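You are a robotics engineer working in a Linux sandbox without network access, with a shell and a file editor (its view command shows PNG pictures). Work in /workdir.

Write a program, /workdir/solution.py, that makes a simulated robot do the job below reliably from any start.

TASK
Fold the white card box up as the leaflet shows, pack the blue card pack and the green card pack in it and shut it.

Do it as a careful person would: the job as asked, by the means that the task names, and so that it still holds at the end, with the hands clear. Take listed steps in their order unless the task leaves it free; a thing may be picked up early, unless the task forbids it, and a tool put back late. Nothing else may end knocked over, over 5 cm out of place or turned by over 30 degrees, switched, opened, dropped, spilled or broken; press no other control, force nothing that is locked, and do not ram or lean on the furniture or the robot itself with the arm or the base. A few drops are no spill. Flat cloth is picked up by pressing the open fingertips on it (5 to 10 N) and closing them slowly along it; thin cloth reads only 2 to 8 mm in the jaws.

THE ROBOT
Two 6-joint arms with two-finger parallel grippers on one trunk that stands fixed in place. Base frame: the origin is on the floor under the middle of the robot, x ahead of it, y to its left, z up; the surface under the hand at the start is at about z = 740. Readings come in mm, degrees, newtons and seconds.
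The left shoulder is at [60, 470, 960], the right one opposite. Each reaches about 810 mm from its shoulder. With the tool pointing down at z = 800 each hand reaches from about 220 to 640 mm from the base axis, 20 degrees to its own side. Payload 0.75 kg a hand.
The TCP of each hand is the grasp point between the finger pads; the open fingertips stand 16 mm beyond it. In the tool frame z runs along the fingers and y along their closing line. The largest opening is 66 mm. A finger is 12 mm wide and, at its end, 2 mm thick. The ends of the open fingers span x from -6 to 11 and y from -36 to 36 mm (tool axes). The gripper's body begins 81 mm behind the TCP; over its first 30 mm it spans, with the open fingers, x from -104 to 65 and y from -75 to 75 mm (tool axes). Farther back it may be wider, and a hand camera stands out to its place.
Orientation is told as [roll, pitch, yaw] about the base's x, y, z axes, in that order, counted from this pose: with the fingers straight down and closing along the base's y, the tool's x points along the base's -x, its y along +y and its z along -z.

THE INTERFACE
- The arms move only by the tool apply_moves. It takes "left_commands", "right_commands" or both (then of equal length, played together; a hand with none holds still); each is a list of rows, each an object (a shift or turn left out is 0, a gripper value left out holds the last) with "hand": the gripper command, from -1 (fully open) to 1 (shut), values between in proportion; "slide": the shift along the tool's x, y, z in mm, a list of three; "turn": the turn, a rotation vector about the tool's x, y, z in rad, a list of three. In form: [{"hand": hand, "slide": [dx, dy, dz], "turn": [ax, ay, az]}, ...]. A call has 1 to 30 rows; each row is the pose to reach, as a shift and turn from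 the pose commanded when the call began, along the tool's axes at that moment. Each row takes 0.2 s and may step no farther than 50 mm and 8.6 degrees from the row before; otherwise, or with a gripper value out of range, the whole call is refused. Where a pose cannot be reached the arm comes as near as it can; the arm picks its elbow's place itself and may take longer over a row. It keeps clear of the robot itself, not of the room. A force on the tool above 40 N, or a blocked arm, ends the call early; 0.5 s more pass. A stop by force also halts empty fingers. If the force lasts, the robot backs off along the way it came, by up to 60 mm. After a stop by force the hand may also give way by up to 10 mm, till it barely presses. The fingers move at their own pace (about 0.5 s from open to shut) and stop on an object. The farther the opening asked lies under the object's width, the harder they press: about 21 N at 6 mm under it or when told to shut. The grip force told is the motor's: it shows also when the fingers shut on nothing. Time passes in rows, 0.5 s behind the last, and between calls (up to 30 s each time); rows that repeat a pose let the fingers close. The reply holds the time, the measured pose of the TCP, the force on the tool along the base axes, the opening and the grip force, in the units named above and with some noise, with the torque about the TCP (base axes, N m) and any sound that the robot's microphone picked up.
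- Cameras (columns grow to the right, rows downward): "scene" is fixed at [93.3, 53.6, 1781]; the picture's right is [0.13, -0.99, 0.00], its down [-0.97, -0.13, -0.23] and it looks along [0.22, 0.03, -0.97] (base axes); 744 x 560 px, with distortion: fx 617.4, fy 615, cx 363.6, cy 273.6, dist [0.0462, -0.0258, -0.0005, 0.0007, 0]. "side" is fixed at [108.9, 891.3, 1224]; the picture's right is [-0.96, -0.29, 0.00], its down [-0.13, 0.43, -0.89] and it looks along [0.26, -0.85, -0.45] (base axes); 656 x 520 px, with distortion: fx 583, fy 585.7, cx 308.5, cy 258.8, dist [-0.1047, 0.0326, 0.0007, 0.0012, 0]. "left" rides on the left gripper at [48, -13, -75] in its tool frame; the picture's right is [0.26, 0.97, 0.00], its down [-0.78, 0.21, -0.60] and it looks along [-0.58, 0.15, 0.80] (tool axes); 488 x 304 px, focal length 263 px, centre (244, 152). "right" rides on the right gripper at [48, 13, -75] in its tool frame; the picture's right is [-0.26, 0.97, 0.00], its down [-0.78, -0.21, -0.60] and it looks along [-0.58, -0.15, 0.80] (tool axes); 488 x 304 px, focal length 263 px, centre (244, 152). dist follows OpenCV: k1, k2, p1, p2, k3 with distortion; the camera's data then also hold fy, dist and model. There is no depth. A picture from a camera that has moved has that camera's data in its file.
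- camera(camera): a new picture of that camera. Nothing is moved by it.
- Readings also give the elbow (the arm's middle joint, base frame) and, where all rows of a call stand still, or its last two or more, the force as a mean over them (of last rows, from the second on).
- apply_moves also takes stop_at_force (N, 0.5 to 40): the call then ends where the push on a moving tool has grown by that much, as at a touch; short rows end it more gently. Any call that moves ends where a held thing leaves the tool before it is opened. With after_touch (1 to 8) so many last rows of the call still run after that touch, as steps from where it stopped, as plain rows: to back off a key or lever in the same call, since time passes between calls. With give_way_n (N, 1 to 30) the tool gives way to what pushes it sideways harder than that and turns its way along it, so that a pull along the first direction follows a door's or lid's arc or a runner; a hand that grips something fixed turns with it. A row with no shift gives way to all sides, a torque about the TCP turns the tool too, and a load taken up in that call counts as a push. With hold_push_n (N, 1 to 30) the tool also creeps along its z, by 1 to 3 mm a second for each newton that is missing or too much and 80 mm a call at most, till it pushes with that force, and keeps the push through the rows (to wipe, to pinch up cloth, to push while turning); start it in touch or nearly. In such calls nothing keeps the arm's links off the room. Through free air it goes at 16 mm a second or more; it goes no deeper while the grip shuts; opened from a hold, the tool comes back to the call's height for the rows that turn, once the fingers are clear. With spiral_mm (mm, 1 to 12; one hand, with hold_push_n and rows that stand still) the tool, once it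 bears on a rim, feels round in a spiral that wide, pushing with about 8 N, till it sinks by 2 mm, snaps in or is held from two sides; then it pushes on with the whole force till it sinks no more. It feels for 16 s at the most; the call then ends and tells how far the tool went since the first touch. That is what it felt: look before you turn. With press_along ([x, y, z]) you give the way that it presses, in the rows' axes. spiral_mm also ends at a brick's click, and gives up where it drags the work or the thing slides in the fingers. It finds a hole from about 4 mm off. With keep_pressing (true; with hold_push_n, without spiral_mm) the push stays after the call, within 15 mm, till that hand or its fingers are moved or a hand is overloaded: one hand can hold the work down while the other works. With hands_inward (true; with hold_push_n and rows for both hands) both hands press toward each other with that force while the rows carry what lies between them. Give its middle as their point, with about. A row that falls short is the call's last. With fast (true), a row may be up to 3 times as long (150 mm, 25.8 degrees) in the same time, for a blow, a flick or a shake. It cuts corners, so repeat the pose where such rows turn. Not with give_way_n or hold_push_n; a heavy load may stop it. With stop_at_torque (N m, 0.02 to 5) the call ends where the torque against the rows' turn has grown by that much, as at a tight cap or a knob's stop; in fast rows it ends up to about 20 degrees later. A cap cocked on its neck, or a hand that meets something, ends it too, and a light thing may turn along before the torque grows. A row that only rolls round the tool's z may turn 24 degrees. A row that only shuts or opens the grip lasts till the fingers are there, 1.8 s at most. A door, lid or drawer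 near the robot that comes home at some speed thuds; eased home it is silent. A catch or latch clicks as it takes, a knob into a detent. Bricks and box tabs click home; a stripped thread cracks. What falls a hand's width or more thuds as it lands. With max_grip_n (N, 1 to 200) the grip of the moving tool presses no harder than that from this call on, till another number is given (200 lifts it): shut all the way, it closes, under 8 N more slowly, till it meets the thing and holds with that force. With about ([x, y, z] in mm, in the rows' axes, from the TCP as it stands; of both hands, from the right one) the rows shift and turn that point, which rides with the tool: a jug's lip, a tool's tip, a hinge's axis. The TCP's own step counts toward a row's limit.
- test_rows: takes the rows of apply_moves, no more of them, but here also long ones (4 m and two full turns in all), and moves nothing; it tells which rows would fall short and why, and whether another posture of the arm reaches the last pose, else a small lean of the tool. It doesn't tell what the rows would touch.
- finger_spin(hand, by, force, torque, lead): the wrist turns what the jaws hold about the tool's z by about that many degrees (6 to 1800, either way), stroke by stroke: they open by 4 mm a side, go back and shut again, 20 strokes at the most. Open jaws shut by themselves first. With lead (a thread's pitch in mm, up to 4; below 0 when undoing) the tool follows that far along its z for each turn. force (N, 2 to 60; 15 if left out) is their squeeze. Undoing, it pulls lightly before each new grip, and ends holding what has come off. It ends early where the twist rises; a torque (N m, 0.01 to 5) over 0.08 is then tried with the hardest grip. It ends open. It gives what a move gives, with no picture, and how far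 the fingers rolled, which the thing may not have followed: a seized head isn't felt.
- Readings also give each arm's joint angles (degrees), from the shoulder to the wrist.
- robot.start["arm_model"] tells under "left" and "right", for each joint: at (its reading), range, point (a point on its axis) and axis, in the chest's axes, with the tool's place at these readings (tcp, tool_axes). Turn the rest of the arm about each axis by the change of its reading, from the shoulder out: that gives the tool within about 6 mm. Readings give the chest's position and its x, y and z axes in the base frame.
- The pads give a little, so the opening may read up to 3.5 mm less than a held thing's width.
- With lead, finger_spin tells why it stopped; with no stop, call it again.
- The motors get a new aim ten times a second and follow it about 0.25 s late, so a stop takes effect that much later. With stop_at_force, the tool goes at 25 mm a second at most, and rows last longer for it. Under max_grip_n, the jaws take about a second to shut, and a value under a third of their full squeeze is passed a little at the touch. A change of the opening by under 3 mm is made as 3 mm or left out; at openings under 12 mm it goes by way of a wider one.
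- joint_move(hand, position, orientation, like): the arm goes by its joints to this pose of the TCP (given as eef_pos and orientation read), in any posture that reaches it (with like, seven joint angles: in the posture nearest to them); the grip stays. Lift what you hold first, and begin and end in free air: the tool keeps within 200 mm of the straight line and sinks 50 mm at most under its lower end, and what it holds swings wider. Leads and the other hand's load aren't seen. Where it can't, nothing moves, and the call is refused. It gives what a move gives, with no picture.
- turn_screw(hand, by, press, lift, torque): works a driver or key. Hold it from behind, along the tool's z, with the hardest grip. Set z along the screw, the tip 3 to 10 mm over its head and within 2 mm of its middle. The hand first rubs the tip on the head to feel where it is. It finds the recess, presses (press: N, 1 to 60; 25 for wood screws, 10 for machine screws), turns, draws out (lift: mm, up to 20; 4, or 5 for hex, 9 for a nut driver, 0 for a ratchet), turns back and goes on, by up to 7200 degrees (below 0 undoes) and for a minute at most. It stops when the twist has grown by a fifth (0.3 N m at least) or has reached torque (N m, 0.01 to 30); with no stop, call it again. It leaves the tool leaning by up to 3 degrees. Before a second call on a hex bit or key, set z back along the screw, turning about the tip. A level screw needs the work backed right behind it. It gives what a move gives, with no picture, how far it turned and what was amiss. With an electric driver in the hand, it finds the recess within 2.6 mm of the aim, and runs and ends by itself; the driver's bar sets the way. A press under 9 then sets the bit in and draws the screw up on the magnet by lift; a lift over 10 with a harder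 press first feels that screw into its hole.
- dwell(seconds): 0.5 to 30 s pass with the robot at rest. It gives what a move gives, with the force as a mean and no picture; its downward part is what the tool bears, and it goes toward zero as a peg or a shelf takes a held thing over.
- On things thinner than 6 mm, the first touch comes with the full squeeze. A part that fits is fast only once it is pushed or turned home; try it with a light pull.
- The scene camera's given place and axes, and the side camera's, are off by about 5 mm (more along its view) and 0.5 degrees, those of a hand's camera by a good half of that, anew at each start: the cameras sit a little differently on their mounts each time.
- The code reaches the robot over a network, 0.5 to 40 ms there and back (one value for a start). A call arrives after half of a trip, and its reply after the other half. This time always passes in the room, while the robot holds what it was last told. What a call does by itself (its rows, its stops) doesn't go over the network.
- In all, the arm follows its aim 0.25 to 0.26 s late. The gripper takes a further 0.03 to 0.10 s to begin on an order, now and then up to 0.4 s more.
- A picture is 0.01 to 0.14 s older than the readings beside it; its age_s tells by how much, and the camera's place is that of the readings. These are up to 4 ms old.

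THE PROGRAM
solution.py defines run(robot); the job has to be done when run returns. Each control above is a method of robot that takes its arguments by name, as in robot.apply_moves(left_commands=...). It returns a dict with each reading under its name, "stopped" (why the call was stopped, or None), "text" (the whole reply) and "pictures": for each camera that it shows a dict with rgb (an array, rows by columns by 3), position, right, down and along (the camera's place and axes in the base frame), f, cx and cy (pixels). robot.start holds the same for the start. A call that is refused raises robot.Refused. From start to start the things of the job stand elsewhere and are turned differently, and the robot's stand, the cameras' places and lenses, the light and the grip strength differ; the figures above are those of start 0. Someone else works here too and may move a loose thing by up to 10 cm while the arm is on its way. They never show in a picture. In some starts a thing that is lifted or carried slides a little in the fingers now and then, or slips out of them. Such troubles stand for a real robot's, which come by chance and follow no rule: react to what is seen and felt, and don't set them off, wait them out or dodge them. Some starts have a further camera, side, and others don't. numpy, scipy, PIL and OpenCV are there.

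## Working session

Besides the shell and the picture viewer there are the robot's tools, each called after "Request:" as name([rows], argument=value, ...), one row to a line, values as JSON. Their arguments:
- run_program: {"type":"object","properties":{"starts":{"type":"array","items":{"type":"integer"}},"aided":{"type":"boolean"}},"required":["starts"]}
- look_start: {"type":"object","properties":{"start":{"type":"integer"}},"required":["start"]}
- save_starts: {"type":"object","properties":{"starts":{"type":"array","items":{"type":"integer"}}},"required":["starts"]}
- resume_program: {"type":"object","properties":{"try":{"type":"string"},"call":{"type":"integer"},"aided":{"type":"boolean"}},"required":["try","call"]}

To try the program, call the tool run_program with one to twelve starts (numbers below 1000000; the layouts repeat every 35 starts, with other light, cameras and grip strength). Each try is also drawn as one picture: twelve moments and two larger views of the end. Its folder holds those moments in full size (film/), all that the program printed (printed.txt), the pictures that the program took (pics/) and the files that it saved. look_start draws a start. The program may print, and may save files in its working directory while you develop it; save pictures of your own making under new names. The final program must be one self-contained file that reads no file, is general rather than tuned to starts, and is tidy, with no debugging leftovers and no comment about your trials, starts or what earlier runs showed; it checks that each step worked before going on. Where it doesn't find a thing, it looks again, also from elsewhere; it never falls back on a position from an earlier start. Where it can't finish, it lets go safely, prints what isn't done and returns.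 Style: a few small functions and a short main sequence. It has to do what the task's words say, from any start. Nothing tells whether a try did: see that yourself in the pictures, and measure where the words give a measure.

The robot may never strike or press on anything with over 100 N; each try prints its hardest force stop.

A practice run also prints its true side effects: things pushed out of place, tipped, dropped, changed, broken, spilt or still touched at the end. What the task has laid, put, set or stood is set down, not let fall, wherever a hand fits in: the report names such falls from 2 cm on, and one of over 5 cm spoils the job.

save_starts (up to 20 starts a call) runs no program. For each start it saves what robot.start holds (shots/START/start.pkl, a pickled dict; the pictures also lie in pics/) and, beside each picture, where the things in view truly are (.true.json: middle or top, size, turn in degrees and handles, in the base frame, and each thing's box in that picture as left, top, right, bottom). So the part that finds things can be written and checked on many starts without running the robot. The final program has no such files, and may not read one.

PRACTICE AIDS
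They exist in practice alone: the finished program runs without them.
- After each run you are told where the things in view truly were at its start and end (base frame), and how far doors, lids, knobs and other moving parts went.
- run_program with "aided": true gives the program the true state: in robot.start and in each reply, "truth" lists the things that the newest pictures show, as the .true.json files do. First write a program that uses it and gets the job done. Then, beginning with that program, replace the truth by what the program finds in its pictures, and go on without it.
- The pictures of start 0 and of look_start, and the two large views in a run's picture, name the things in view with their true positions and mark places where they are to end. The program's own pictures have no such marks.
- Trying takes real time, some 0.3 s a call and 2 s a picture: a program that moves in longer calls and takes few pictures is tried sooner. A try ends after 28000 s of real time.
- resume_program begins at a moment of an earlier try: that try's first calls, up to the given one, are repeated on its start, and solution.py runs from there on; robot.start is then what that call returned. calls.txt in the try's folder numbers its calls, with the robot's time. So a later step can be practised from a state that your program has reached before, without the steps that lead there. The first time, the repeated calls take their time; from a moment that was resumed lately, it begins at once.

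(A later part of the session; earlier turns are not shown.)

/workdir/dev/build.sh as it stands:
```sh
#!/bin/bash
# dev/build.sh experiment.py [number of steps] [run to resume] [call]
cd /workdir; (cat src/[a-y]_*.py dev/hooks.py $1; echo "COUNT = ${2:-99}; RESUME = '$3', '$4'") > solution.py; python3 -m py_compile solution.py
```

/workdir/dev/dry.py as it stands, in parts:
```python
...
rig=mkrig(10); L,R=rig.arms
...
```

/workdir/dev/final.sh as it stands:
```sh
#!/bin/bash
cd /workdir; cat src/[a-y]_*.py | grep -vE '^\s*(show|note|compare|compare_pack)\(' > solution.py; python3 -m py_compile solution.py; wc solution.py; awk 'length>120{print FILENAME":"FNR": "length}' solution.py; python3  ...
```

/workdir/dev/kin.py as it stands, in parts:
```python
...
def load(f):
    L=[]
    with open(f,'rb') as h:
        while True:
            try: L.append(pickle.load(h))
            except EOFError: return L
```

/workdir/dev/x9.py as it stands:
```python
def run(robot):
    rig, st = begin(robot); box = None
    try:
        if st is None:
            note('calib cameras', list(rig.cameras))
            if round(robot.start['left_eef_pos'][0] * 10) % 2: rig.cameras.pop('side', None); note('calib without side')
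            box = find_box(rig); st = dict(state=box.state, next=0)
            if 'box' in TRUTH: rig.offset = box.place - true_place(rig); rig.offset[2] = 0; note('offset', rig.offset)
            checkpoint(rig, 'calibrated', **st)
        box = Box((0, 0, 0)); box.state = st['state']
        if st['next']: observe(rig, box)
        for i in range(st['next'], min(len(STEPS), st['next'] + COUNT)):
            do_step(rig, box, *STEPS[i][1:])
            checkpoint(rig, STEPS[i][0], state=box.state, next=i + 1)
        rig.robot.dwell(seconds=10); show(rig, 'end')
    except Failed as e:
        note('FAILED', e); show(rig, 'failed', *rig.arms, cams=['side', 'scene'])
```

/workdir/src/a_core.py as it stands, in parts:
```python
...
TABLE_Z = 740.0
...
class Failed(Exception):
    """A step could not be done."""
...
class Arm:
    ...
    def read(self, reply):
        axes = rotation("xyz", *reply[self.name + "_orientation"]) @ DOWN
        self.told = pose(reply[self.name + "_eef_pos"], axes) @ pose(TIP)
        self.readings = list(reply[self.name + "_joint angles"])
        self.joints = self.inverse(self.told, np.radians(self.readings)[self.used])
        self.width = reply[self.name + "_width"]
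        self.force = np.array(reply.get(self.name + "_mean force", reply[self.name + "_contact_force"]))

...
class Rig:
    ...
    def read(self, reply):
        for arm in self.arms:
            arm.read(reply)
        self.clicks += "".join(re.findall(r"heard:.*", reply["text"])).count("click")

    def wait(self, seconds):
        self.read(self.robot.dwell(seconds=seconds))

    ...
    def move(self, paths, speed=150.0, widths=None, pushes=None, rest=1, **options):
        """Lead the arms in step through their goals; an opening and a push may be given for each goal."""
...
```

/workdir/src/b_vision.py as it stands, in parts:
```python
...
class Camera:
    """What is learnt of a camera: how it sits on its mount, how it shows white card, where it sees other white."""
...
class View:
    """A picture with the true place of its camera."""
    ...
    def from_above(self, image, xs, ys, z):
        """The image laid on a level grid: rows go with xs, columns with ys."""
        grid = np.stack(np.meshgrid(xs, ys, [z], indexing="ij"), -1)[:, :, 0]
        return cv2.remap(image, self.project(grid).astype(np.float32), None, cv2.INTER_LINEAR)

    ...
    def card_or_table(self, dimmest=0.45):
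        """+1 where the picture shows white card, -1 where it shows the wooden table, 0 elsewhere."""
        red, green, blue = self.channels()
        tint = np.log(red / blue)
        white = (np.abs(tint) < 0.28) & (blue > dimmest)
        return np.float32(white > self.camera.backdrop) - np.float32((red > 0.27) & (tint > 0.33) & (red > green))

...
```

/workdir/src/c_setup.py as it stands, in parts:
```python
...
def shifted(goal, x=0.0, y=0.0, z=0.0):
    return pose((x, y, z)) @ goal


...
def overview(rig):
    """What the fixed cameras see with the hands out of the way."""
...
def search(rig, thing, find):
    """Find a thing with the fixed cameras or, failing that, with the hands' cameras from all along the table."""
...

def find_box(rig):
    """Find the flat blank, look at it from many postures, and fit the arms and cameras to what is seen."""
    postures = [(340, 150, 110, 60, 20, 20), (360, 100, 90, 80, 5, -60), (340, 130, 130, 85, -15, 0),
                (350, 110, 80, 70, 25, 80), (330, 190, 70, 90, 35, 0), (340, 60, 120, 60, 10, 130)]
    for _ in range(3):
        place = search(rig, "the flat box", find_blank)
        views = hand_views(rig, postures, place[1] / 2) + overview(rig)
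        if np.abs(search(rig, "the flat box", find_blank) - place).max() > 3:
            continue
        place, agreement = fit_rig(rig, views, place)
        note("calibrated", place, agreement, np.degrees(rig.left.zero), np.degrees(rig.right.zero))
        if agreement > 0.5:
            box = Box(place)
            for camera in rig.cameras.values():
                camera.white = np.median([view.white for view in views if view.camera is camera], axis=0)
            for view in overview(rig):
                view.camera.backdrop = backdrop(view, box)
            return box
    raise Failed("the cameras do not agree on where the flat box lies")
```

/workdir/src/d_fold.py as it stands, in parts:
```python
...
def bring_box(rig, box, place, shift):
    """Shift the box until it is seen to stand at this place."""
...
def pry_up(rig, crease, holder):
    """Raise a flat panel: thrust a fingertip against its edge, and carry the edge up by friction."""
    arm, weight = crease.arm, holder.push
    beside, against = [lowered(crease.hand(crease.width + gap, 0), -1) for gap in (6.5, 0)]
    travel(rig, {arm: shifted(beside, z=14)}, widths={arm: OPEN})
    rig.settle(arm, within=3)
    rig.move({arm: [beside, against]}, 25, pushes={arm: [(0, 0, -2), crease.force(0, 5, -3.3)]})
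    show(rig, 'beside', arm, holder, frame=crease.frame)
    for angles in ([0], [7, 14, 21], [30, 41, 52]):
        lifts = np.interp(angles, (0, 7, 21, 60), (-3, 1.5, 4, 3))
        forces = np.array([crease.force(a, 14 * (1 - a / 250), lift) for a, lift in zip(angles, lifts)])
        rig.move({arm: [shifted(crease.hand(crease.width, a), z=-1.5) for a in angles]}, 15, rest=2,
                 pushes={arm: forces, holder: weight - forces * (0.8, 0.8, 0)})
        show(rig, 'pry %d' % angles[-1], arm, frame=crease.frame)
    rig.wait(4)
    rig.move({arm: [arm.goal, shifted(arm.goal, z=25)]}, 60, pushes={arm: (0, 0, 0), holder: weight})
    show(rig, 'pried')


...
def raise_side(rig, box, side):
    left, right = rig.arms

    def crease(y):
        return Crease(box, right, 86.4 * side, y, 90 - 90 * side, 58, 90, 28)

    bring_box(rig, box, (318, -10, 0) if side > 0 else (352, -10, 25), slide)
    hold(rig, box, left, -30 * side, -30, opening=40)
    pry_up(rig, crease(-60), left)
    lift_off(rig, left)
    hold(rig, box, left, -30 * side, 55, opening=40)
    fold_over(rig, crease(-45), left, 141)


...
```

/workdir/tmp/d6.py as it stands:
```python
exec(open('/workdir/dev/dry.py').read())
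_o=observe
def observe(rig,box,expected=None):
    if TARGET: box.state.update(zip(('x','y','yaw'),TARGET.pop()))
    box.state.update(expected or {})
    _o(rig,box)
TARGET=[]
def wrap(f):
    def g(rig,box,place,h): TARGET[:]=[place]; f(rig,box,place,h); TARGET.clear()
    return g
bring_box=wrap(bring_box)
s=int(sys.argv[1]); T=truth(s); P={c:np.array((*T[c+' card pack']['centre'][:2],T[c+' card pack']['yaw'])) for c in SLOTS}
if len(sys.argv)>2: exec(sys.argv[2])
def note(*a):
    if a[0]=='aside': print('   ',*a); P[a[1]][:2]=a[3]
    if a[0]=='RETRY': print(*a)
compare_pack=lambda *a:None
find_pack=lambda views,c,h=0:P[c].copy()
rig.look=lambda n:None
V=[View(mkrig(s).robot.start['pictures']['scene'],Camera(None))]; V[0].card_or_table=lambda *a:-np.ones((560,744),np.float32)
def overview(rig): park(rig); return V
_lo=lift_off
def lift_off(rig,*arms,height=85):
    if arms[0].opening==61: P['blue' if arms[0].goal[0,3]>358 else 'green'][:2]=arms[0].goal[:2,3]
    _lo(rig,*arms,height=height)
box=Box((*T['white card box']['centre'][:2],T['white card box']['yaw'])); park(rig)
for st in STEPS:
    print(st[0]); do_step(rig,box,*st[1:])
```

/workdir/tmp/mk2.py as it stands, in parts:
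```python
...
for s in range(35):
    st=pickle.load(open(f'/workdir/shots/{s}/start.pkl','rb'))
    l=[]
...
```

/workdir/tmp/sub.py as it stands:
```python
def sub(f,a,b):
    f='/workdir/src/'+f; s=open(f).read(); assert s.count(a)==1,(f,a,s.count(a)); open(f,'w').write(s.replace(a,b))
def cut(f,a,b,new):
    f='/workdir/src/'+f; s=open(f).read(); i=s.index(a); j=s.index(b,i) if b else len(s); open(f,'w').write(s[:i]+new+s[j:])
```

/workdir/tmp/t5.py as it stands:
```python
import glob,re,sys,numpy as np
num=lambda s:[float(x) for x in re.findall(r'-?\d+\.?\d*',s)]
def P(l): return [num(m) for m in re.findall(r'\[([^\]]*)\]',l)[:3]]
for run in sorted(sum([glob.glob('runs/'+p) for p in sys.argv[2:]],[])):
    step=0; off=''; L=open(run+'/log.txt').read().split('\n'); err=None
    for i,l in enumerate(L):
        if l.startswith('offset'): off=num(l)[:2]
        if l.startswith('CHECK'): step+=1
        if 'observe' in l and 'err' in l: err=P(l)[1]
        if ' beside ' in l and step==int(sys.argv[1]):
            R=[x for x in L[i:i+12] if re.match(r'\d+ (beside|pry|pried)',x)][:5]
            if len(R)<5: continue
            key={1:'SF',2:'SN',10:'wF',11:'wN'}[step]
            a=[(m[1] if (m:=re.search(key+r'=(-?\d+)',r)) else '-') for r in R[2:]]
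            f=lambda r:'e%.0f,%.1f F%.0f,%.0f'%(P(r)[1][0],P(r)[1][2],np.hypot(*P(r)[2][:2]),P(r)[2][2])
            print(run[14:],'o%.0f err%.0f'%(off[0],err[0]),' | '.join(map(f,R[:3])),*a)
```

View /workdir/tmp/v.png

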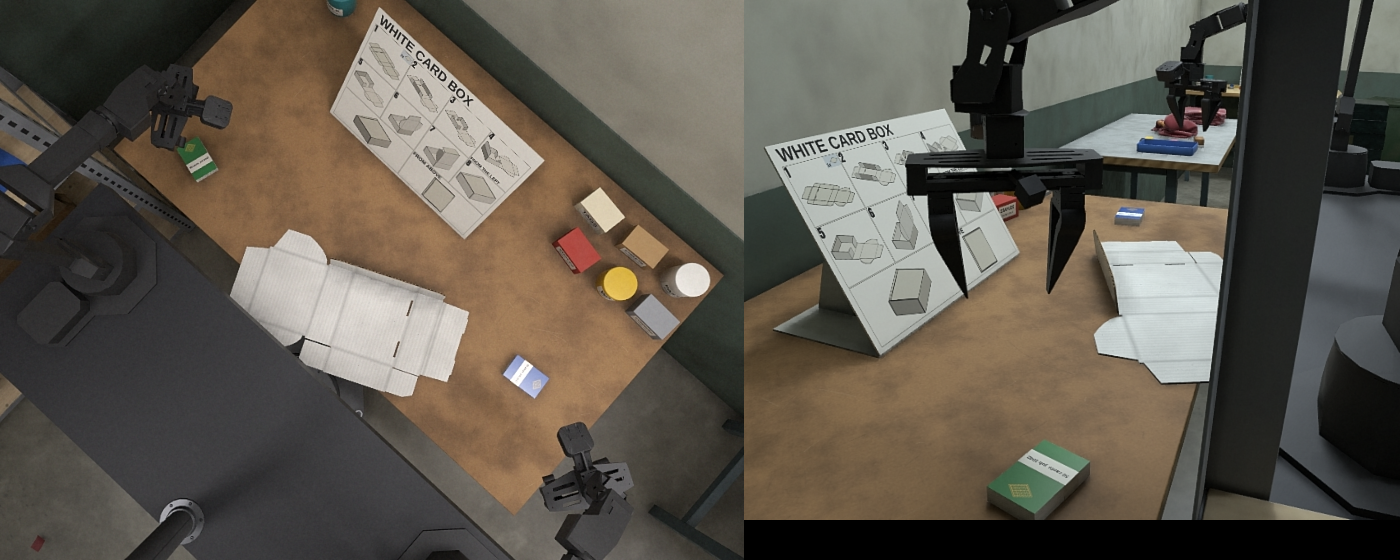

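```bash
cd /workdir && ls shots | tr '\n' ' '; cat shots/0/pics/*scene.json | head -c 900; sed -n 1,140p src/b_vision.py
```

```text
0 1 10 11 12 13 14 15 16 17 18 19 2 20 21 22 23 24 25 26 27 28 29 3 30 31 32 33 34 4 5 6 7 8 9 {"position": [93.3, 53.6, 1781.0], "right": [0.1285, -0.9917, 0.0], "down": [-0.966, -0.1252, -0.2263], "along": [0.2244, 0.0291, -0.9741], "f": 617.4, "cx": 363.6, "cy": 273.6, "fy": 615.0, "dist": [0.0462, -0.0258, -0.0005, 0.0007, 0], "model": "radial", "age_s": 0.032}

# ---------------------------------------------------------------- the box
# Box frame: origin under the middle of the floor, y toward the lid, x toward the far side, z up.

CARD = 2.7
PACK = (85, 55, 17)


def mirrored(half):
    return half + [(-x, y) for x, y in reversed(half)]


def box_panels():
    """name: (parent, a point on the crease, the crease's axis, outline as it lies flat)"""
    panels = {
        "floor": (None, (0, 0), (0, 0), mirrored([(86.4, -74.1), (86.4, 74.1)])),
        "front": ("floor", (0, -74.1), (-1, 0), mirrored([(87.7, -132.1), (87.7, -74.1)])),
        "rim": ("front", (0, -132.1), (-1, 0), mirrored([(83.4, -138.9), (83.4, -132.1)])),
        "inner": ("rim", (0, -138.9), (-1, 0), mirrored(
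            [(29.5, -194.3), (33, -197.3), (62.5, -197.3), (66, -194.3), (81, -194.3), (83.4, -138.9)])),
        "back": ("floor", (0, 74.1), (1, 0), mirrored([(86.4, 74.1), (86.4, 132.1)])),
        "lid": ("back", (0, 132.1), (1, 0), mirrored([(82, 132.1), (82, 270.1)])),
        "flap": ("lid", (0, 270.1), (1, 0), mirrored([(76.5, 270.1), (65, 319.3)])),
    }
    wall = np.array([(86.4, -70.6), (144.4, -70.6), (144.4, 70.6), (86.4, 70.6)])
    ear = np.array([(89.5, 70.6), (142.3, 70.6), (142.3, 110), (131.5, 130), (89.5, 130)])
    wing = np.array([(82, 139), (91, 140.5), (100, 146), (110, 156.5), (121.5, 173.5), (131, 192.5),
                     (131, 243), (82, 262.5)])
    for name, side in (("far", 1), ("near", -1)):
        panels[name + " side"] = ("floor", (86.4 * side, 0), (0, -side), (wall * (side, 1))[::side])
        panels[name + " wing"] = ("lid", (82 * side, 0), (0, -side), (wing * (side, 1))[::side])
        for word, end in (("back", 1), ("front", -1)):
            outline = (ear * (side, end))[::side * end]
            panels[f"{name} {word} ear"] = (name + " side", (0, 70.6 * end), (end, 0), outline)
    return panels


PANELS = box_panels()


def inside(outline, points):
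    """Which of the 2-D points lie within the outline."""
    a = np.asarray(outline, float)
    b = np.roll(a, -1, axis=0)
    x, y = points[..., 0, None], points[..., 1, None]
    crossing = a[:, 0] + (y - a[:, 1]) * (b[:, 0] - a[:, 0]) / (b[:, 1] - a[:, 1] + 1e-9)
    return (((a[:, 1] > y) != (b[:, 1] > y)) & (x < crossing)).sum(-1) % 2 == 1


def on_blank(points):
    return np.any([inside(panel[3], points) for panel in PANELS.values()], axis=0)


def cut_edges(outline):
    """Points along a panel's cut edges, and the outward direction at each."""
    points, outward = [], []
    for a, b in zip(np.array(outline), np.roll(outline, -1, axis=0)):
        length = np.linalg.norm(b - a)
        along = (b - a) / length
        for distance in np.arange(4, length - 3, 4):
            points.append(a + distance * along)
            outward.append((along[1], -along[0]))
    points, outward = np.pad(points, ((0, 0), (0, 1))), np.pad(outward, ((0, 0), (0, 1)))
    cut = ~on_blank(points + 0.5 * outward)
    return points[cut], outward[cut]


def flat_marks():
    """What shows of the flat blank: its rim, and the slits and slots as dark lines."""
    points, outward = map(np.concatenate, zip(*[cut_edges(panel[3]) for panel in PANELS.values()]))
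    rim = ~on_blank(points + 5 * outward)
    lines = [(side * x, -67, 0, 0, 1, 0) for side in (1, -1) for x in range(32, 64, 3)]
    lines += [(side * x, end * y, 0, 1, 0, 0) for side in (1, -1) for x, end in ((88.6, -1), (88, 1))
              for y in range(77, 128, 3)]
    marks = np.r_[np.c_[points, outward][rim], lines]
    return marks[:, :3] + (0, 0, CARD), marks[:, 3:], np.arange(len(marks)) >= rim.sum()


def finger_marks():
    """Points on the open fingertips' outline as a hand camera sees it, and the outline's direction there."""
    lines = [((-3.3, 33, 0), (3.4, 33, 0), 1, np.linspace(0.15, 0.85, 5)),
             ((4.9, 34.2, 0), (10.3, 45.2, -26), 1, np.linspace(0.15, 1, 12)),
             ((-4.8, 33, 0), (-13.7, 35.3, -26), -1, np.linspace(0.15, 1, 12))]
    points = np.array([a + share * np.subtract(b, a) for a, b, _, shares in lines for share in shares])
    along = np.array([np.subtract(b, a) * sign / 10 for a, b, sign, shares in lines for _ in shares])
    return np.r_[points, points * (1, -1, 1)], np.r_[along, along * (-1, 1, -1)]


# ---------------------------------------------------------------- pictures

class Camera:
    """What is learnt of a camera: how it sits on its mount, how it shows white card, where it sees other white."""

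    def __init__(self, arm):
        self.arm, self.mount, self.white, self.backdrop = arm, np.zeros(6), None, False


class View:
    """A picture with the true place of its camera."""

    def __init__(self, picture, camera):
        self.camera, self.arm = camera, camera.arm
        self.rgb = cv2.GaussianBlur(np.asarray(picture["rgb"], np.float32), (0, 0), 0.8)
        brightest = self.rgb[self.rgb[..., 2] >= np.percentile(self.rgb[..., 2], 95)]
        self.white = np.median(brightest, axis=0) if camera.white is None else camera.white
        self.focal = np.array([picture["f"], picture.get("fy", picture["f"])])
        self.centre = np.array([picture["cx"], picture["cy"]]) - 0.5
        self.distortion = picture.get("dist", np.zeros(5))
        self.given = pose(picture["position"], np.transpose([picture[key] for key in ("right", "down", "along")]))
        if self.arm:
            self.joints, self.given = self.arm.joints, np.linalg.inv(self.arm.told) @ self.given
        self.place()

    def place(self):
        self.carrier = self.arm.forward(self.joints + self.arm.zero)[0] if self.arm else np.eye(4)
        self.frame = self.carrier @ self.given @ pose(self.camera.mount[:3], turned(self.camera.mount[3:]))

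    def project(self, points):
        local = (points - self.frame[:3, 3]) @ self.frame[:3, :3]
        x, y = np.moveaxis(np.clip(local[..., :2] / np.maximum(local[..., 2:], 1e-3), -3, 3), -1, 0)
        k1, k2, p1, p2, k3 = self.distortion
        r = np.minimum(x * x + y * y, 1.2)
        gain = 1 + r * (k1 + r * (k2 + r * k3))
        return self.centre + self.focal * np.stack([x * gain + 2 * p1 * x * y + p2 * (r + 2 * x * x),
                                                    y * gain + 2 * p2 * x * y + p1 * (r + 2 * y * y)], -1)

    def across(self, points, along):
        """Where points on an edge show, and the unit direction across that edge in the picture."""
        pixels = self.project(points)
        normals = (self.project(points + along) - pixels)[:, ::-1] * (1, -1)
        return pixels, normals / (np.linalg.norm(normals, axis=1, keepdims=True) + 1e-9)

    def from_above(self, image, xs, ys, z):
        """The image laid on a level grid: rows go with xs, columns with ys."""
        grid = np.stack(np.meshgrid(xs, ys, [z], indexing="ij"), -1)[:, :, 0]
        return cv2.remap(image, self.project(grid).astype(np.float32), None, cv2.INTER_LINEAR)

    def robot_mask(self):
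        red = self.rgb[..., 0]
```

```bash
cd /workdir && cat > tmp/edge.py <<'E'
import sys,pickle,glob,numpy as np,cv2
exec(''.join(open(f).read() for f in sorted(glob.glob('src/[a-y]_*.py'))))
tiles=[]
for s in range(35):
    st=pickle.load(open(f'shots/{s}/start.pkl','rb'))
    v=View(st['pictures']['scene'],Camera(None))
    xs=np.arange(340,140,-2.0); ys=np.arange(700,-600,-4.0)
    im=np.ascontiguousarray(v.from_above(v.rgb,xs,ys,740).astype(np.uint8))
    for x in (200,250,300): im[int((340-x)/2),::4]=(255,0,0)
    cv2.putText(im,str(s),(2,14),0,0.5,(255,255,0),1)
    tiles.append(np.pad(im,((1,1),(1,1),(0,0))))
cv2.imwrite('tmp/v.png',np.vstack([np.hstack(tiles[i:i+5]) for i in range(0,35,5)])[...,::-1])
E
python3 tmp/edge.py
```

```text
(no output)
```

View /workdir/tmp/v.png

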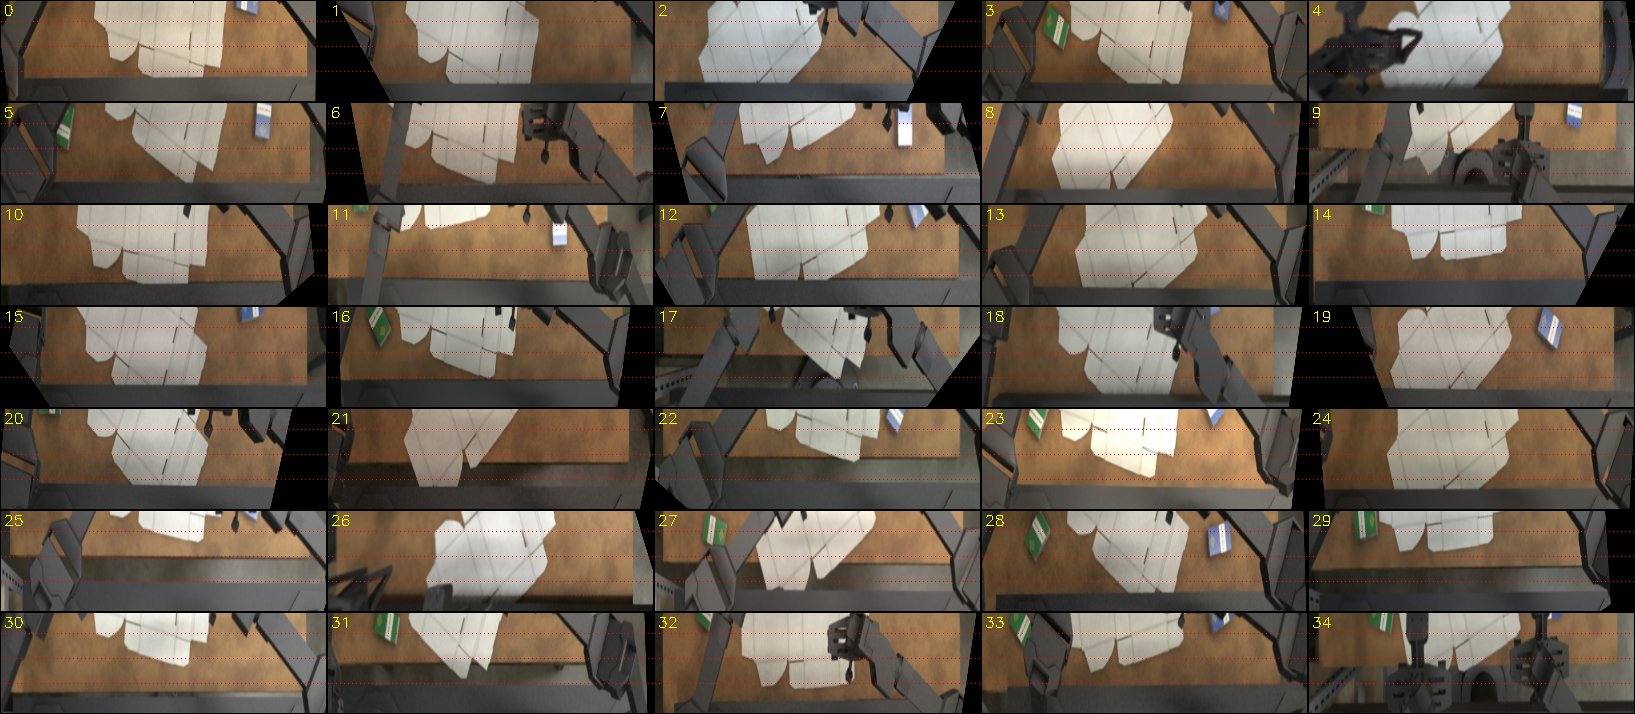

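```bash
cd /workdir && sed -n 140,200p src/b_vision.py; cat > tmp/edge2.py <<'E'
import sys,pickle,glob,json,numpy as np,cv2
exec(''.join(open(f).read() for f in sorted(glob.glob('src/[a-y]_*.py'))))
for s in range(35):
    st=pickle.load(open(f'shots/{s}/start.pkl','rb'))
    v=View(st['pictures']['scene'],Camera(None))
    xs=np.arange(150,330,2.0)
    bare=v.from_above(v.card_or_table(),xs,np.arange(-450,550,5.0),740)<0
    m=bare.mean(1)
    T=json.load(open(glob.glob(f'shots/{s}/pics/*scene.true.json')[0]))
    T=T if isinstance(T,list) else T.get('things',T)
    L=[t for t in T if t['name']=='leaflet']
    O=min([t['centre'][0] for t in T if not t['name'].startswith(('white','leaf','blue','green')) and 'centre' in t],default=0)
    print(s,'edge',xs[np.argmax(m>0.5*np.median(m[-30:]))],'%.2f %.2f'%(m[:10].max(),np.median(m[-30:])),'leaf',[(np.round(t['centre'][:2]),round(t['yaw'])) for t in L],'other',round(O))
print(L)
E
python3 tmp/edge2.py
```

```text
        red = self.rgb[..., 0]
        dark = np.uint8((red < 0.4 * np.percentile(red, 95)) & (red < 1.6 * self.rgb[..., 2] + 15))
        return cv2.dilate(cv2.morphologyEx(dark, cv2.MORPH_OPEN, np.ones((9, 9))), np.ones((7, 7)))

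    def channels(self):
        """Red, green and blue, each 1 on white card."""
        return np.moveaxis((self.rgb + 4) / (self.white + 4), -1, 0)

    def card_or_table(self, dimmest=0.45):
        """+1 where the picture shows white card, -1 where it shows the wooden table, 0 elsewhere."""
        red, green, blue = self.channels()
        tint = np.log(red / blue)
        white = (np.abs(tint) < 0.28) & (blue > dimmest)
        return np.float32(white > self.camera.backdrop) - np.float32((red > 0.27) & (tint > 0.33) & (red > green))

    def coloured(self, colour):
        """1 where the picture shows the colour of this pack, glare or no glare."""
        red, green, blue = self.channels()
        own, other = (blue, green) if colour == "blue" else (green, blue)
        return np.float32((own - red > 0.09) & (own - other > 0.45 * (own - red)))


def sample(image, pixels, outside=np.nan):
    return map_coordinates(image, [pixels[..., 1], pixels[..., 0]], np.float32, order=1, cval=outside)


def best_match(seen, xs, ys, shape, yaws):
    """Where on a level grid a shape fits best, as (x, y, yaw), and how well, 1 at the most."""
    middle, matches = len(shape) // 2, []
    for yaw in yaws:
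        template = cv2.warpAffine(shape, cv2.getRotationMatrix2D((middle, middle), float(yaw), 1), shape.shape)
        _, score, _, (column, row) = cv2.minMaxLoc(cv2.matchTemplate(seen, template, cv2.TM_CCORR))
        matches.append((score / np.abs(shape).sum(), xs[row + middle], ys[column + middle], yaw))
    return np.array(max(matches)[1:]), max(matches)[0]


def find_blank(views):
    """The flat blank's place (x, y, yaw), by matching its shape on the table."""
    xs, ys, span = np.arange(-240, 1000, 4.0), np.arange(-640, 860, 4.0), np.arange(-360, 361, 4.0)
    seen = np.sum([view.from_above(view.card_or_table(), xs, ys, TABLE_Z + CARD) for view in views], axis=0)
    shape = np.float32(on_blank(np.stack(np.meshgrid(span, span, indexing="ij"), -1)))
    shape = 2 * shape - cv2.dilate(shape, np.ones((11, 11))) - 0.8 * cv2.erode(shape, np.ones((11, 11)))
    place, match = best_match(np.clip(seen, -1, 1), xs, ys, shape, range(-180, 180, 2))
    return fit_blank(views, place) if match > 0.3 else None


def find_pack(views, colour, height=PACK[2]):
    """The place (x, y, yaw) of a pack whose top is at this height: first by its colour, then by its outline."""
    def footprint(step, margin=0):
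        span = np.abs(np.arange(-60, 61, step))
        return np.float32(np.outer(span < PACK[0] / 2 + margin, span < PACK[1] / 2 + margin))

    def seen(images):
        return [view.from_above(image, xs, ys, TABLE_Z + height) for view, image in zip(views, images)]

    colours = [view.coloured(colour) for view in views]
    xs, ys = np.arange(120, 710, 4.0), np.arange(-600, 760, 4.0)
    shape = 2 * footprint(4) - footprint(4, 8)
    (x, y, _), match = best_match(np.max(seen(colours), 0), xs, ys, shape, range(0, 180, 15))
    if match < 0.12:
        return None
0 edge 188.0 0.00 0.49 leaf [] other 0
1 edge 178.0 0.00 0.46 leaf [] other 0
2 edge 178.0 0.00 0.27 leaf [] other 0
3 edge 176.0 0.00 0.28 leaf [] other 0
4 edge 172.0 0.04 0.52 leaf [(array([659., 261.]), -88)] other 0
5 edge 184.0 0.00 0.45 leaf [] other 0
6 edge 178.0 0.00 0.23 leaf [] other 0
7 edge 196.0 0.00 0.37 leaf [] other 0
8 edge 170.0 0.01 0.42 leaf [] other 0
9 edge 248.0 0.00 0.46 leaf [] other 0
10 edge 184.0 0.00 0.34 leaf [] other 0
11 edge 190.0 0.00 0.50 leaf [] other 0
12 edge 192.0 0.00 0.33 leaf [] other 0
13 edge 176.0 0.00 0.33 leaf [] other 0
14 edge 190.0 0.00 0.41 leaf [] other 0
15 edge 186.0 0.00 0.52 leaf [] other 0
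16 edge 194.0 0.00 0.30 leaf [] other 0
17 edge 242.0 0.00 0.34 leaf [] other 0
18 edge 166.0 0.45 0.39 leaf [(array([657., 202.]), -82)] other 0
19 edge 176.0 0.00 0.36 leaf [] other 0
20 edge 188.0 0.00 0.36 leaf [] other 0
21 edge 230.0 0.00 0.61 leaf [] other 0
22 edge 242.0 0.00 0.41 leaf [] other 0
23 edge 182.0 0.00 0.43 leaf [] other 0
24 edge 184.0 0.00 0.48 leaf [(array([608.,  99.]), -91)] other 0
25 edge 246.0 0.00 0.64 leaf [] other 0
26 edge 172.0 0.01 0.56 leaf [] other 0
27 edge 234.0 0.00 0.35 leaf [] other 0
28 edge 176.0 0.00 0.31 leaf [] other 0
29 edge 224.0 0.00 0.45 leaf [] other 0
30 edge 182.0 0.00 0.45 leaf [] other 0
31 edge 238.0 0.00 0.44 leaf [] other 0
32 edge 164.0 0.63 0.33 leaf [] other 0
33 edge 196.0 0.00 0.32 leaf [] other 0
34 edge 236.0 0.01 0.42 leaf [] other 0
[]
```

```bash
cd /workdir && python3 tmp/t5.py 11 '060*' '058*' | head -30; dev/log.sh 060_start67 'beside|pry|pried|observe|RETRY|near|!!|offset|calib' 0 140 | head -40
```

```text
49 o-3 err0 e3,0.9 F13,11 | e1,0.2 F20,6 | e2,-5.4 F15,-2 15 72 40
51 o-3 err-0 e-0,1.9 F8,10 | e-2,1.2 F15,1 | e-1,-4.4 F13,-3 15 68 38
54 o4 err-3 e2,0.7 F14,13 | e-1,0.0 F22,7 | e-0,-4.2 F14,-3 16 68 38
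57 o6 err-2 e2,0.5 F13,13 | e-1,-0.2 F17,6 | e1,-4.6 F14,-3 16 70 39
60 o0 err-1 e3,1.1 F7,7 | e-2,-0.0 F16,2 | e-1,-2.8 F14,-3 18 70 38
62 o0 err-0 e3,1.3 F9,8 | e-2,0.6 F17,2 | e-1,-3.8 F14,-3 16 64 36
63 o-3 err-1 e6,1.5 F19,17 | e0,0.5 F18,3 | e2,-7.0 F16,-3 13 67 38
64 o2 err-1 e8,-0.1 F23,21 | e-1,-0.3 F19,6 | e0,-4.2 F14,-3 16 68 38
65 o4 err-2 e8,1.2 F25,24 | e-1,0.6 F19,6 | e1,-6.6 F15,-3 13 43 35
52 o1 err0 e8,1.1 F24,22 | e-2,0.7 F19,4 | e-0,-5.2 F14,-3 14 43 36
67 o11 err-1 e0,0.5 F11,8 | e-0,-0.4 F16,3 | e1,-4.3 F15,-2 16 68 38
68 o-2 err0 e4,0.3 F15,13 | e-2,-0.6 F17,9 | e-1,-2.9 F13,-3 18 66 36
69 o0 err1 e5,0.7 F11,10 | e-1,-0.1 F16,3 | e1,-5.6 F14,-3 15 67 38
70 o4 err-1 e5,1.3 F13,14 | e-1,0.9 F16,1 | e0,-0.8 F13,-2 20 72 40
71 o-4 err2 e0,1.4 F9,8 | e-0,0.8 F19,2 | e1,-3.8 F15,-3 16 71 40
73 o-10 err1 e-1,1.6 F6,6 | e-2,1.5 F19,2 | e-0,-5.0 F15,-3 15 70 39
74 o4 err-3 e1,1.3 F11,9 | e0,0.5 F18,3 | e1,-3.6 F14,-3 16 72 40
75 o-8 err1 e4,1.0 F11,12 | e-1,0.4 F18,3 | e0,-4.2 F14,-2 16 67 37
76 o-0 err2 e3,1.3 F12,10 | e-3,0.3 F14,3 | e-2,-2.5 F13,-2 18 68 38
===== runs/060_start67
calib cameras ['scene', 'right', 'left', 'side']
calib without side
calibrated [356.4 43.5 2.4] 0.8513513513513513 [-0.8 0.2 -0.5 1.7 -1.4 1.3] [-0.2 0.2 -0.4 1.8 -3.7 -1. ]
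offset [11.4 2.5 0. ]
38 [356.4 44. 2.4] err[0. 0.5 0.3]
43 [356.4 44. 2.4] err[0. 0.5 0.3]
48 [356.4 44. 2.4] err[0. 0.5 0.3]
53 [325.3 -5. -0.4] err[-0.1 -0.6 0.6]
58 [322. -8.1 -1. ] err[ 2.6 -0.7 0. ]
62 beside R[25.1 -0.3 5.3] e[-0.1 -0.3 1.4] F[8 0 1] w66 L[-117.5 31.7 2.9] e[-1.1 1.7 -0.9] F[-3 8 25] w40 | box[309 -12 741] -1 t0
63 pry 0 R[22.1 -0.9 5.4] e[-3.1 -0.9 0.6] F[17 1 0] w66 | 
64 pry 21 R[18.6 -1.5 25.9] e[-2.8 -1.5 0.4] F[16 1 -1] w66 | SF=21
65 pry 52 R[ 0.4 -1.5 51.1] e[-2.5 -1.5 0.6] F[12 1 5] w66 | SF=52
67 pried | SF=27
78 [322.4 -12.9 -1.4] err[ 2. -0.4 0.6] SF:84
84 [346.3 -14.3 21.9] err[-0.1 -0.8 -0.1]
 near 88 {'Rplate': 7}
88 beside R[33.2 -1.2 4.9] e[ 8. -1.2 0.9] F[-14 -17 21] w66 L[-117.2 -31.4 3.1] e[-0.8 -1.4 -0.7] F[ 0 1 20] w40 | box[336 -18 741] 22 t0 SF=82
89 pry 0 R[23.2 0.5 5.8] e[-2. 0.5 1. ] F[-15 -8 4] w66 | 
90 pry 21 R[20.5 1.8 22.6] e[-0.9 1.8 -3. ] F[-13 -4 -3] w66 | SN=17
91 pry 52 R[-12.9 14.5 49.2] e[-15.8 14.5 -1.3] F[ 0 0 -3] w66 | SN=11
93 pried | 
 !! call 98 ['stopped in row 13 (left hand): the force on the tool passed its limit at 40 N (the readings are from after the stop); the commanded pose is now the measured one']
104 [367.6 -8. 25. ] err[-0.8 0.4 0. ] SN:14
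RETRY stopped in row 13 (left hand): the force on the tool passed its limit at 40 N (the readings are from after the stop); the commanded pose is now the measured one ['near side']
109 [350.7 -10.3 25.6] err[ 0.3 0.2 -0.4]
113 beside R[33.6 0.5 4.5] e[8.4 0.5 0.6] F[-13 -15 20] w66 L[-116.1 -31.7 3.2] e[ 0.3 -1.7 -0.6] F[-1 0 20] w40 | box[341 -15 741] 26 t0
114 pry 0 R[21.8 2.7 6. ] e[-3.5 2.7 1.2] F[-14 -7 4] w66 | 
115 pry 21 R[13.2 2.8 27.7] e[-8.2 2.8 2.1] F[-10 -4 -1] w66 | SN=35 eNB=-3
116 pry 52 R[-5.3 8.5 46.9] e[-8.3 8.5 -3.6] F[-3 0 -4] w66 | box[340 -18 741] 27 t0 SN=62 eNB=-1
118 pried | SN=39 eNB=5
129 [360.1 -15.9 28.9] err[ 1.7 0.5 -0.1] SN:80
135 [365.2 -13.8 7.1] err[0.8 0.6 0.1]
140 [360.1 -10.9 1.7] err[0.7 0.5 0.7]
checkpoints 33 79 130 159 178 198 223 242 256 266 295 324 341 361 375 least fit 1.0
```

```bash
cd /workdir && python3 - <<'E'
exec(open('tmp/sub.py').read())
sub('c_setup.py','''def find_box(rig):''','''def table_edge(rig):
    """The x of the table's near edge, or of the robot's body where that hides it."""
    view, xs = overview(rig)[0], np.arange(150, 330, 2.0)
    share = np.mean(view.from_above(view.card_or_table(), xs, np.arange(-450, 550, 5.0), TABLE_Z) < 0, axis=1)
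    return xs[np.argmax(share > 0.5 * np.median(share[-30:]))]


def find_box(rig):''')
sub('d_fold.py','''    bring_box(rig, box, (318, -10, 0) if side > 0 else (352, -10, 25), slide)
''','''    ahead = np.clip(table_edge(rig) + 137, 354, 382)  # the prying finger needs the table under it
    bring_box(rig, box, (318, -10, 0) if side > 0 else (ahead, -10, 26), slide)
''')
sub('d_fold.py','''    rig.wait(4)
    rig.move({arm: [arm.goal, shifted(arm.goal, z=25)]}''','''    if np.linalg.norm((arm.pose - arm.goal)[:3, 3]) > 16:
        raise Failed("the finger has slipped off the edge")
    rig.wait(4)
    rig.move({arm: [arm.goal, shifted(arm.goal, z=25)]}''')
E
grep -h 'pry 52' runs/05[0-9]*/log.txt runs/060*/log.txt | python3 -c "
import sys,re,numpy as np
v=sorted(round(float(np.linalg.norm([float(x) for x in re.search(r' e\[([^\]]*)\]',l)[1].split()])),1) for l in sys.stdin); print(len(v),v[-25:])"; dev/build.sh dev/x9.py; python3 tmp/d6.py 0 | tail -5
```

```text
171 [15.9, 16.3, 16.6, 16.8, 16.8, 16.9, 16.9, 16.9, 17.2, 17.3, 17.4, 17.5, 17.6, 17.8, 17.9, 17.9, 17.9, 18.5, 18.8, 19.5, 19.6, 19.7, 20.4, 20.5, 21.5]
    gripped {'Lleaf': -14}
shut the lid
    lifted {'Ltable': 11}
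    under {'Ltable': 11}
    over {'step': 11, 'Ltable': 11}
```

```bash
cd /workdir && cat > tmp/t6.py <<'E'
import glob,re,sys,numpy as np
num=lambda s:[float(x) for x in re.findall(r'-?\d+\.?\d*',s)]
def P(l): return [num(m) for m in re.findall(r'\[([^\]]*)\]',l)[:3]]
for run in sorted(sum([glob.glob('runs/'+p) for p in sys.argv[1:]],[])):
    step=0; L=open(run+'/log.txt').read().split('\n')
    if L[0].startswith('resumed'): continue
    for i,l in enumerate(L):
        if l.startswith('CHECK'): step+=1
        if ' beside ' in l:
            R=[x for x in L[i:i+12] if re.match(r'\d+ (beside|pry|pried)',x)][:5]
            key={1:'SF',2:'SN',10:'wF',11:'wN'}.get(step)
            if len(R)<5 or not key: continue
            a=[(m[1] if (m:=re.search(key+r'=(-?\d+)',r)) else '-') for r in R[2:]]
            if np.linalg.norm(P(R[3])[1])>9: print(run[5:],key,P(R[2])[1],P(R[3])[1],*a)
E
python3 tmp/t6.py '05[5-9]*' '060*' | head -40
```

```text
058_start49 wN [2.5, -1.3, -5.4] [-14.3, -9.9, -0.5] 15 72 40
058_start51 wN [-1.2, -1.0, -4.4] [-14.7, -8.0, -1.3] 15 68 38
058_start54 wN [-0.3, -0.2, -4.2] [-13.3, -6.6, -0.0] 16 68 38
058_start57 SN [-0.2, 3.4, -4.9] [-8.6, 5.6, -0.4] 18 62 33
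058_start57 wN [0.6, 2.3, -4.6] [-14.4, -8.0, -2.3] 16 70 39
058_start60 SN [-27.2, 16.9, 7.7] [-14.4, 14.5, -0.8] - - -
058_start60 SN [3.5, 0.8, -5.0] [-7.8, 5.4, 0.1] 17 64 35
058_start60 wN [-1.0, -1.6, -2.8] [-14.7, -8.2, 1.4] 18 70 38
058_start62 SN [1.1, 1.9, -4.3] [-7.3, 6.0, -0.6] 19 63 34
058_start62 wN [-0.8, -0.8, -3.8] [-10.9, -8.6, -1.7] 16 64 36
058_start63 wN [1.7, -2.2, -7.0] [-11.4, -7.0, -0.8] 13 67 38
058_start64 wN [0.2, -1.5, -4.2] [-13.1, -8.4, -1.2] 16 68 38
060_start67 SN [-0.9, 1.8, -3.0] [-15.8, 14.5, -1.3] 17 11 11
060_start67 SN [-8.2, 2.8, 2.1] [-8.3, 8.5, -3.6] 35 62 39
060_start67 wN [0.8, 0.4, -4.3] [-12.7, -7.8, -0.9] 16 68 38
060_start68 wN [-0.6, -0.3, -2.9] [-11.1, -8.0, -1.8] 18 66 36
060_start69 SN [-26.7, 17.6, 6.8] [-14.5, 13.0, -0.8] - - -
060_start69 SN [-26.9, 17.0, 7.4] [-14.8, 12.8, 0.7] 1 1 1
060_start69 wN [0.9, -0.4, -5.6] [-11.7, -7.2, -1.5] 15 67 38
060_start70 wN [0.4, 1.9, -0.8] [-15.4, -8.9, -0.5] 20 72 40
060_start71 wN [0.9, -0.6, -3.8] [-15.5, -10.4, -2.1] 16 71 40
060_start73 wN [-0.2, -0.1, -5.0] [-15.8, -9.5, -1.5] 15 70 39
060_start74 wN [1.4, 0.4, -3.6] [-14.7, -10.2, -1.0] 16 72 40
060_start75 wN [0.1, -0.7, -4.2] [-11.7, -7.3, -0.1] 16 67 37
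060_start76 wN [-1.7, -0.9, -2.5] [-15.3, -9.2, -1.0] 18 68 38
```

```bash
cd /workdir && python3 - <<'E'
exec(open('tmp/sub.py').read())
sub('d_fold.py','''    if np.linalg.norm((arm.pose - arm.goal)[:3, 3]) > 16:
        raise Failed("the finger has slipped off the edge")
''','')
E
dev/build.sh dev/x9.py
```

```text
(no output)
```

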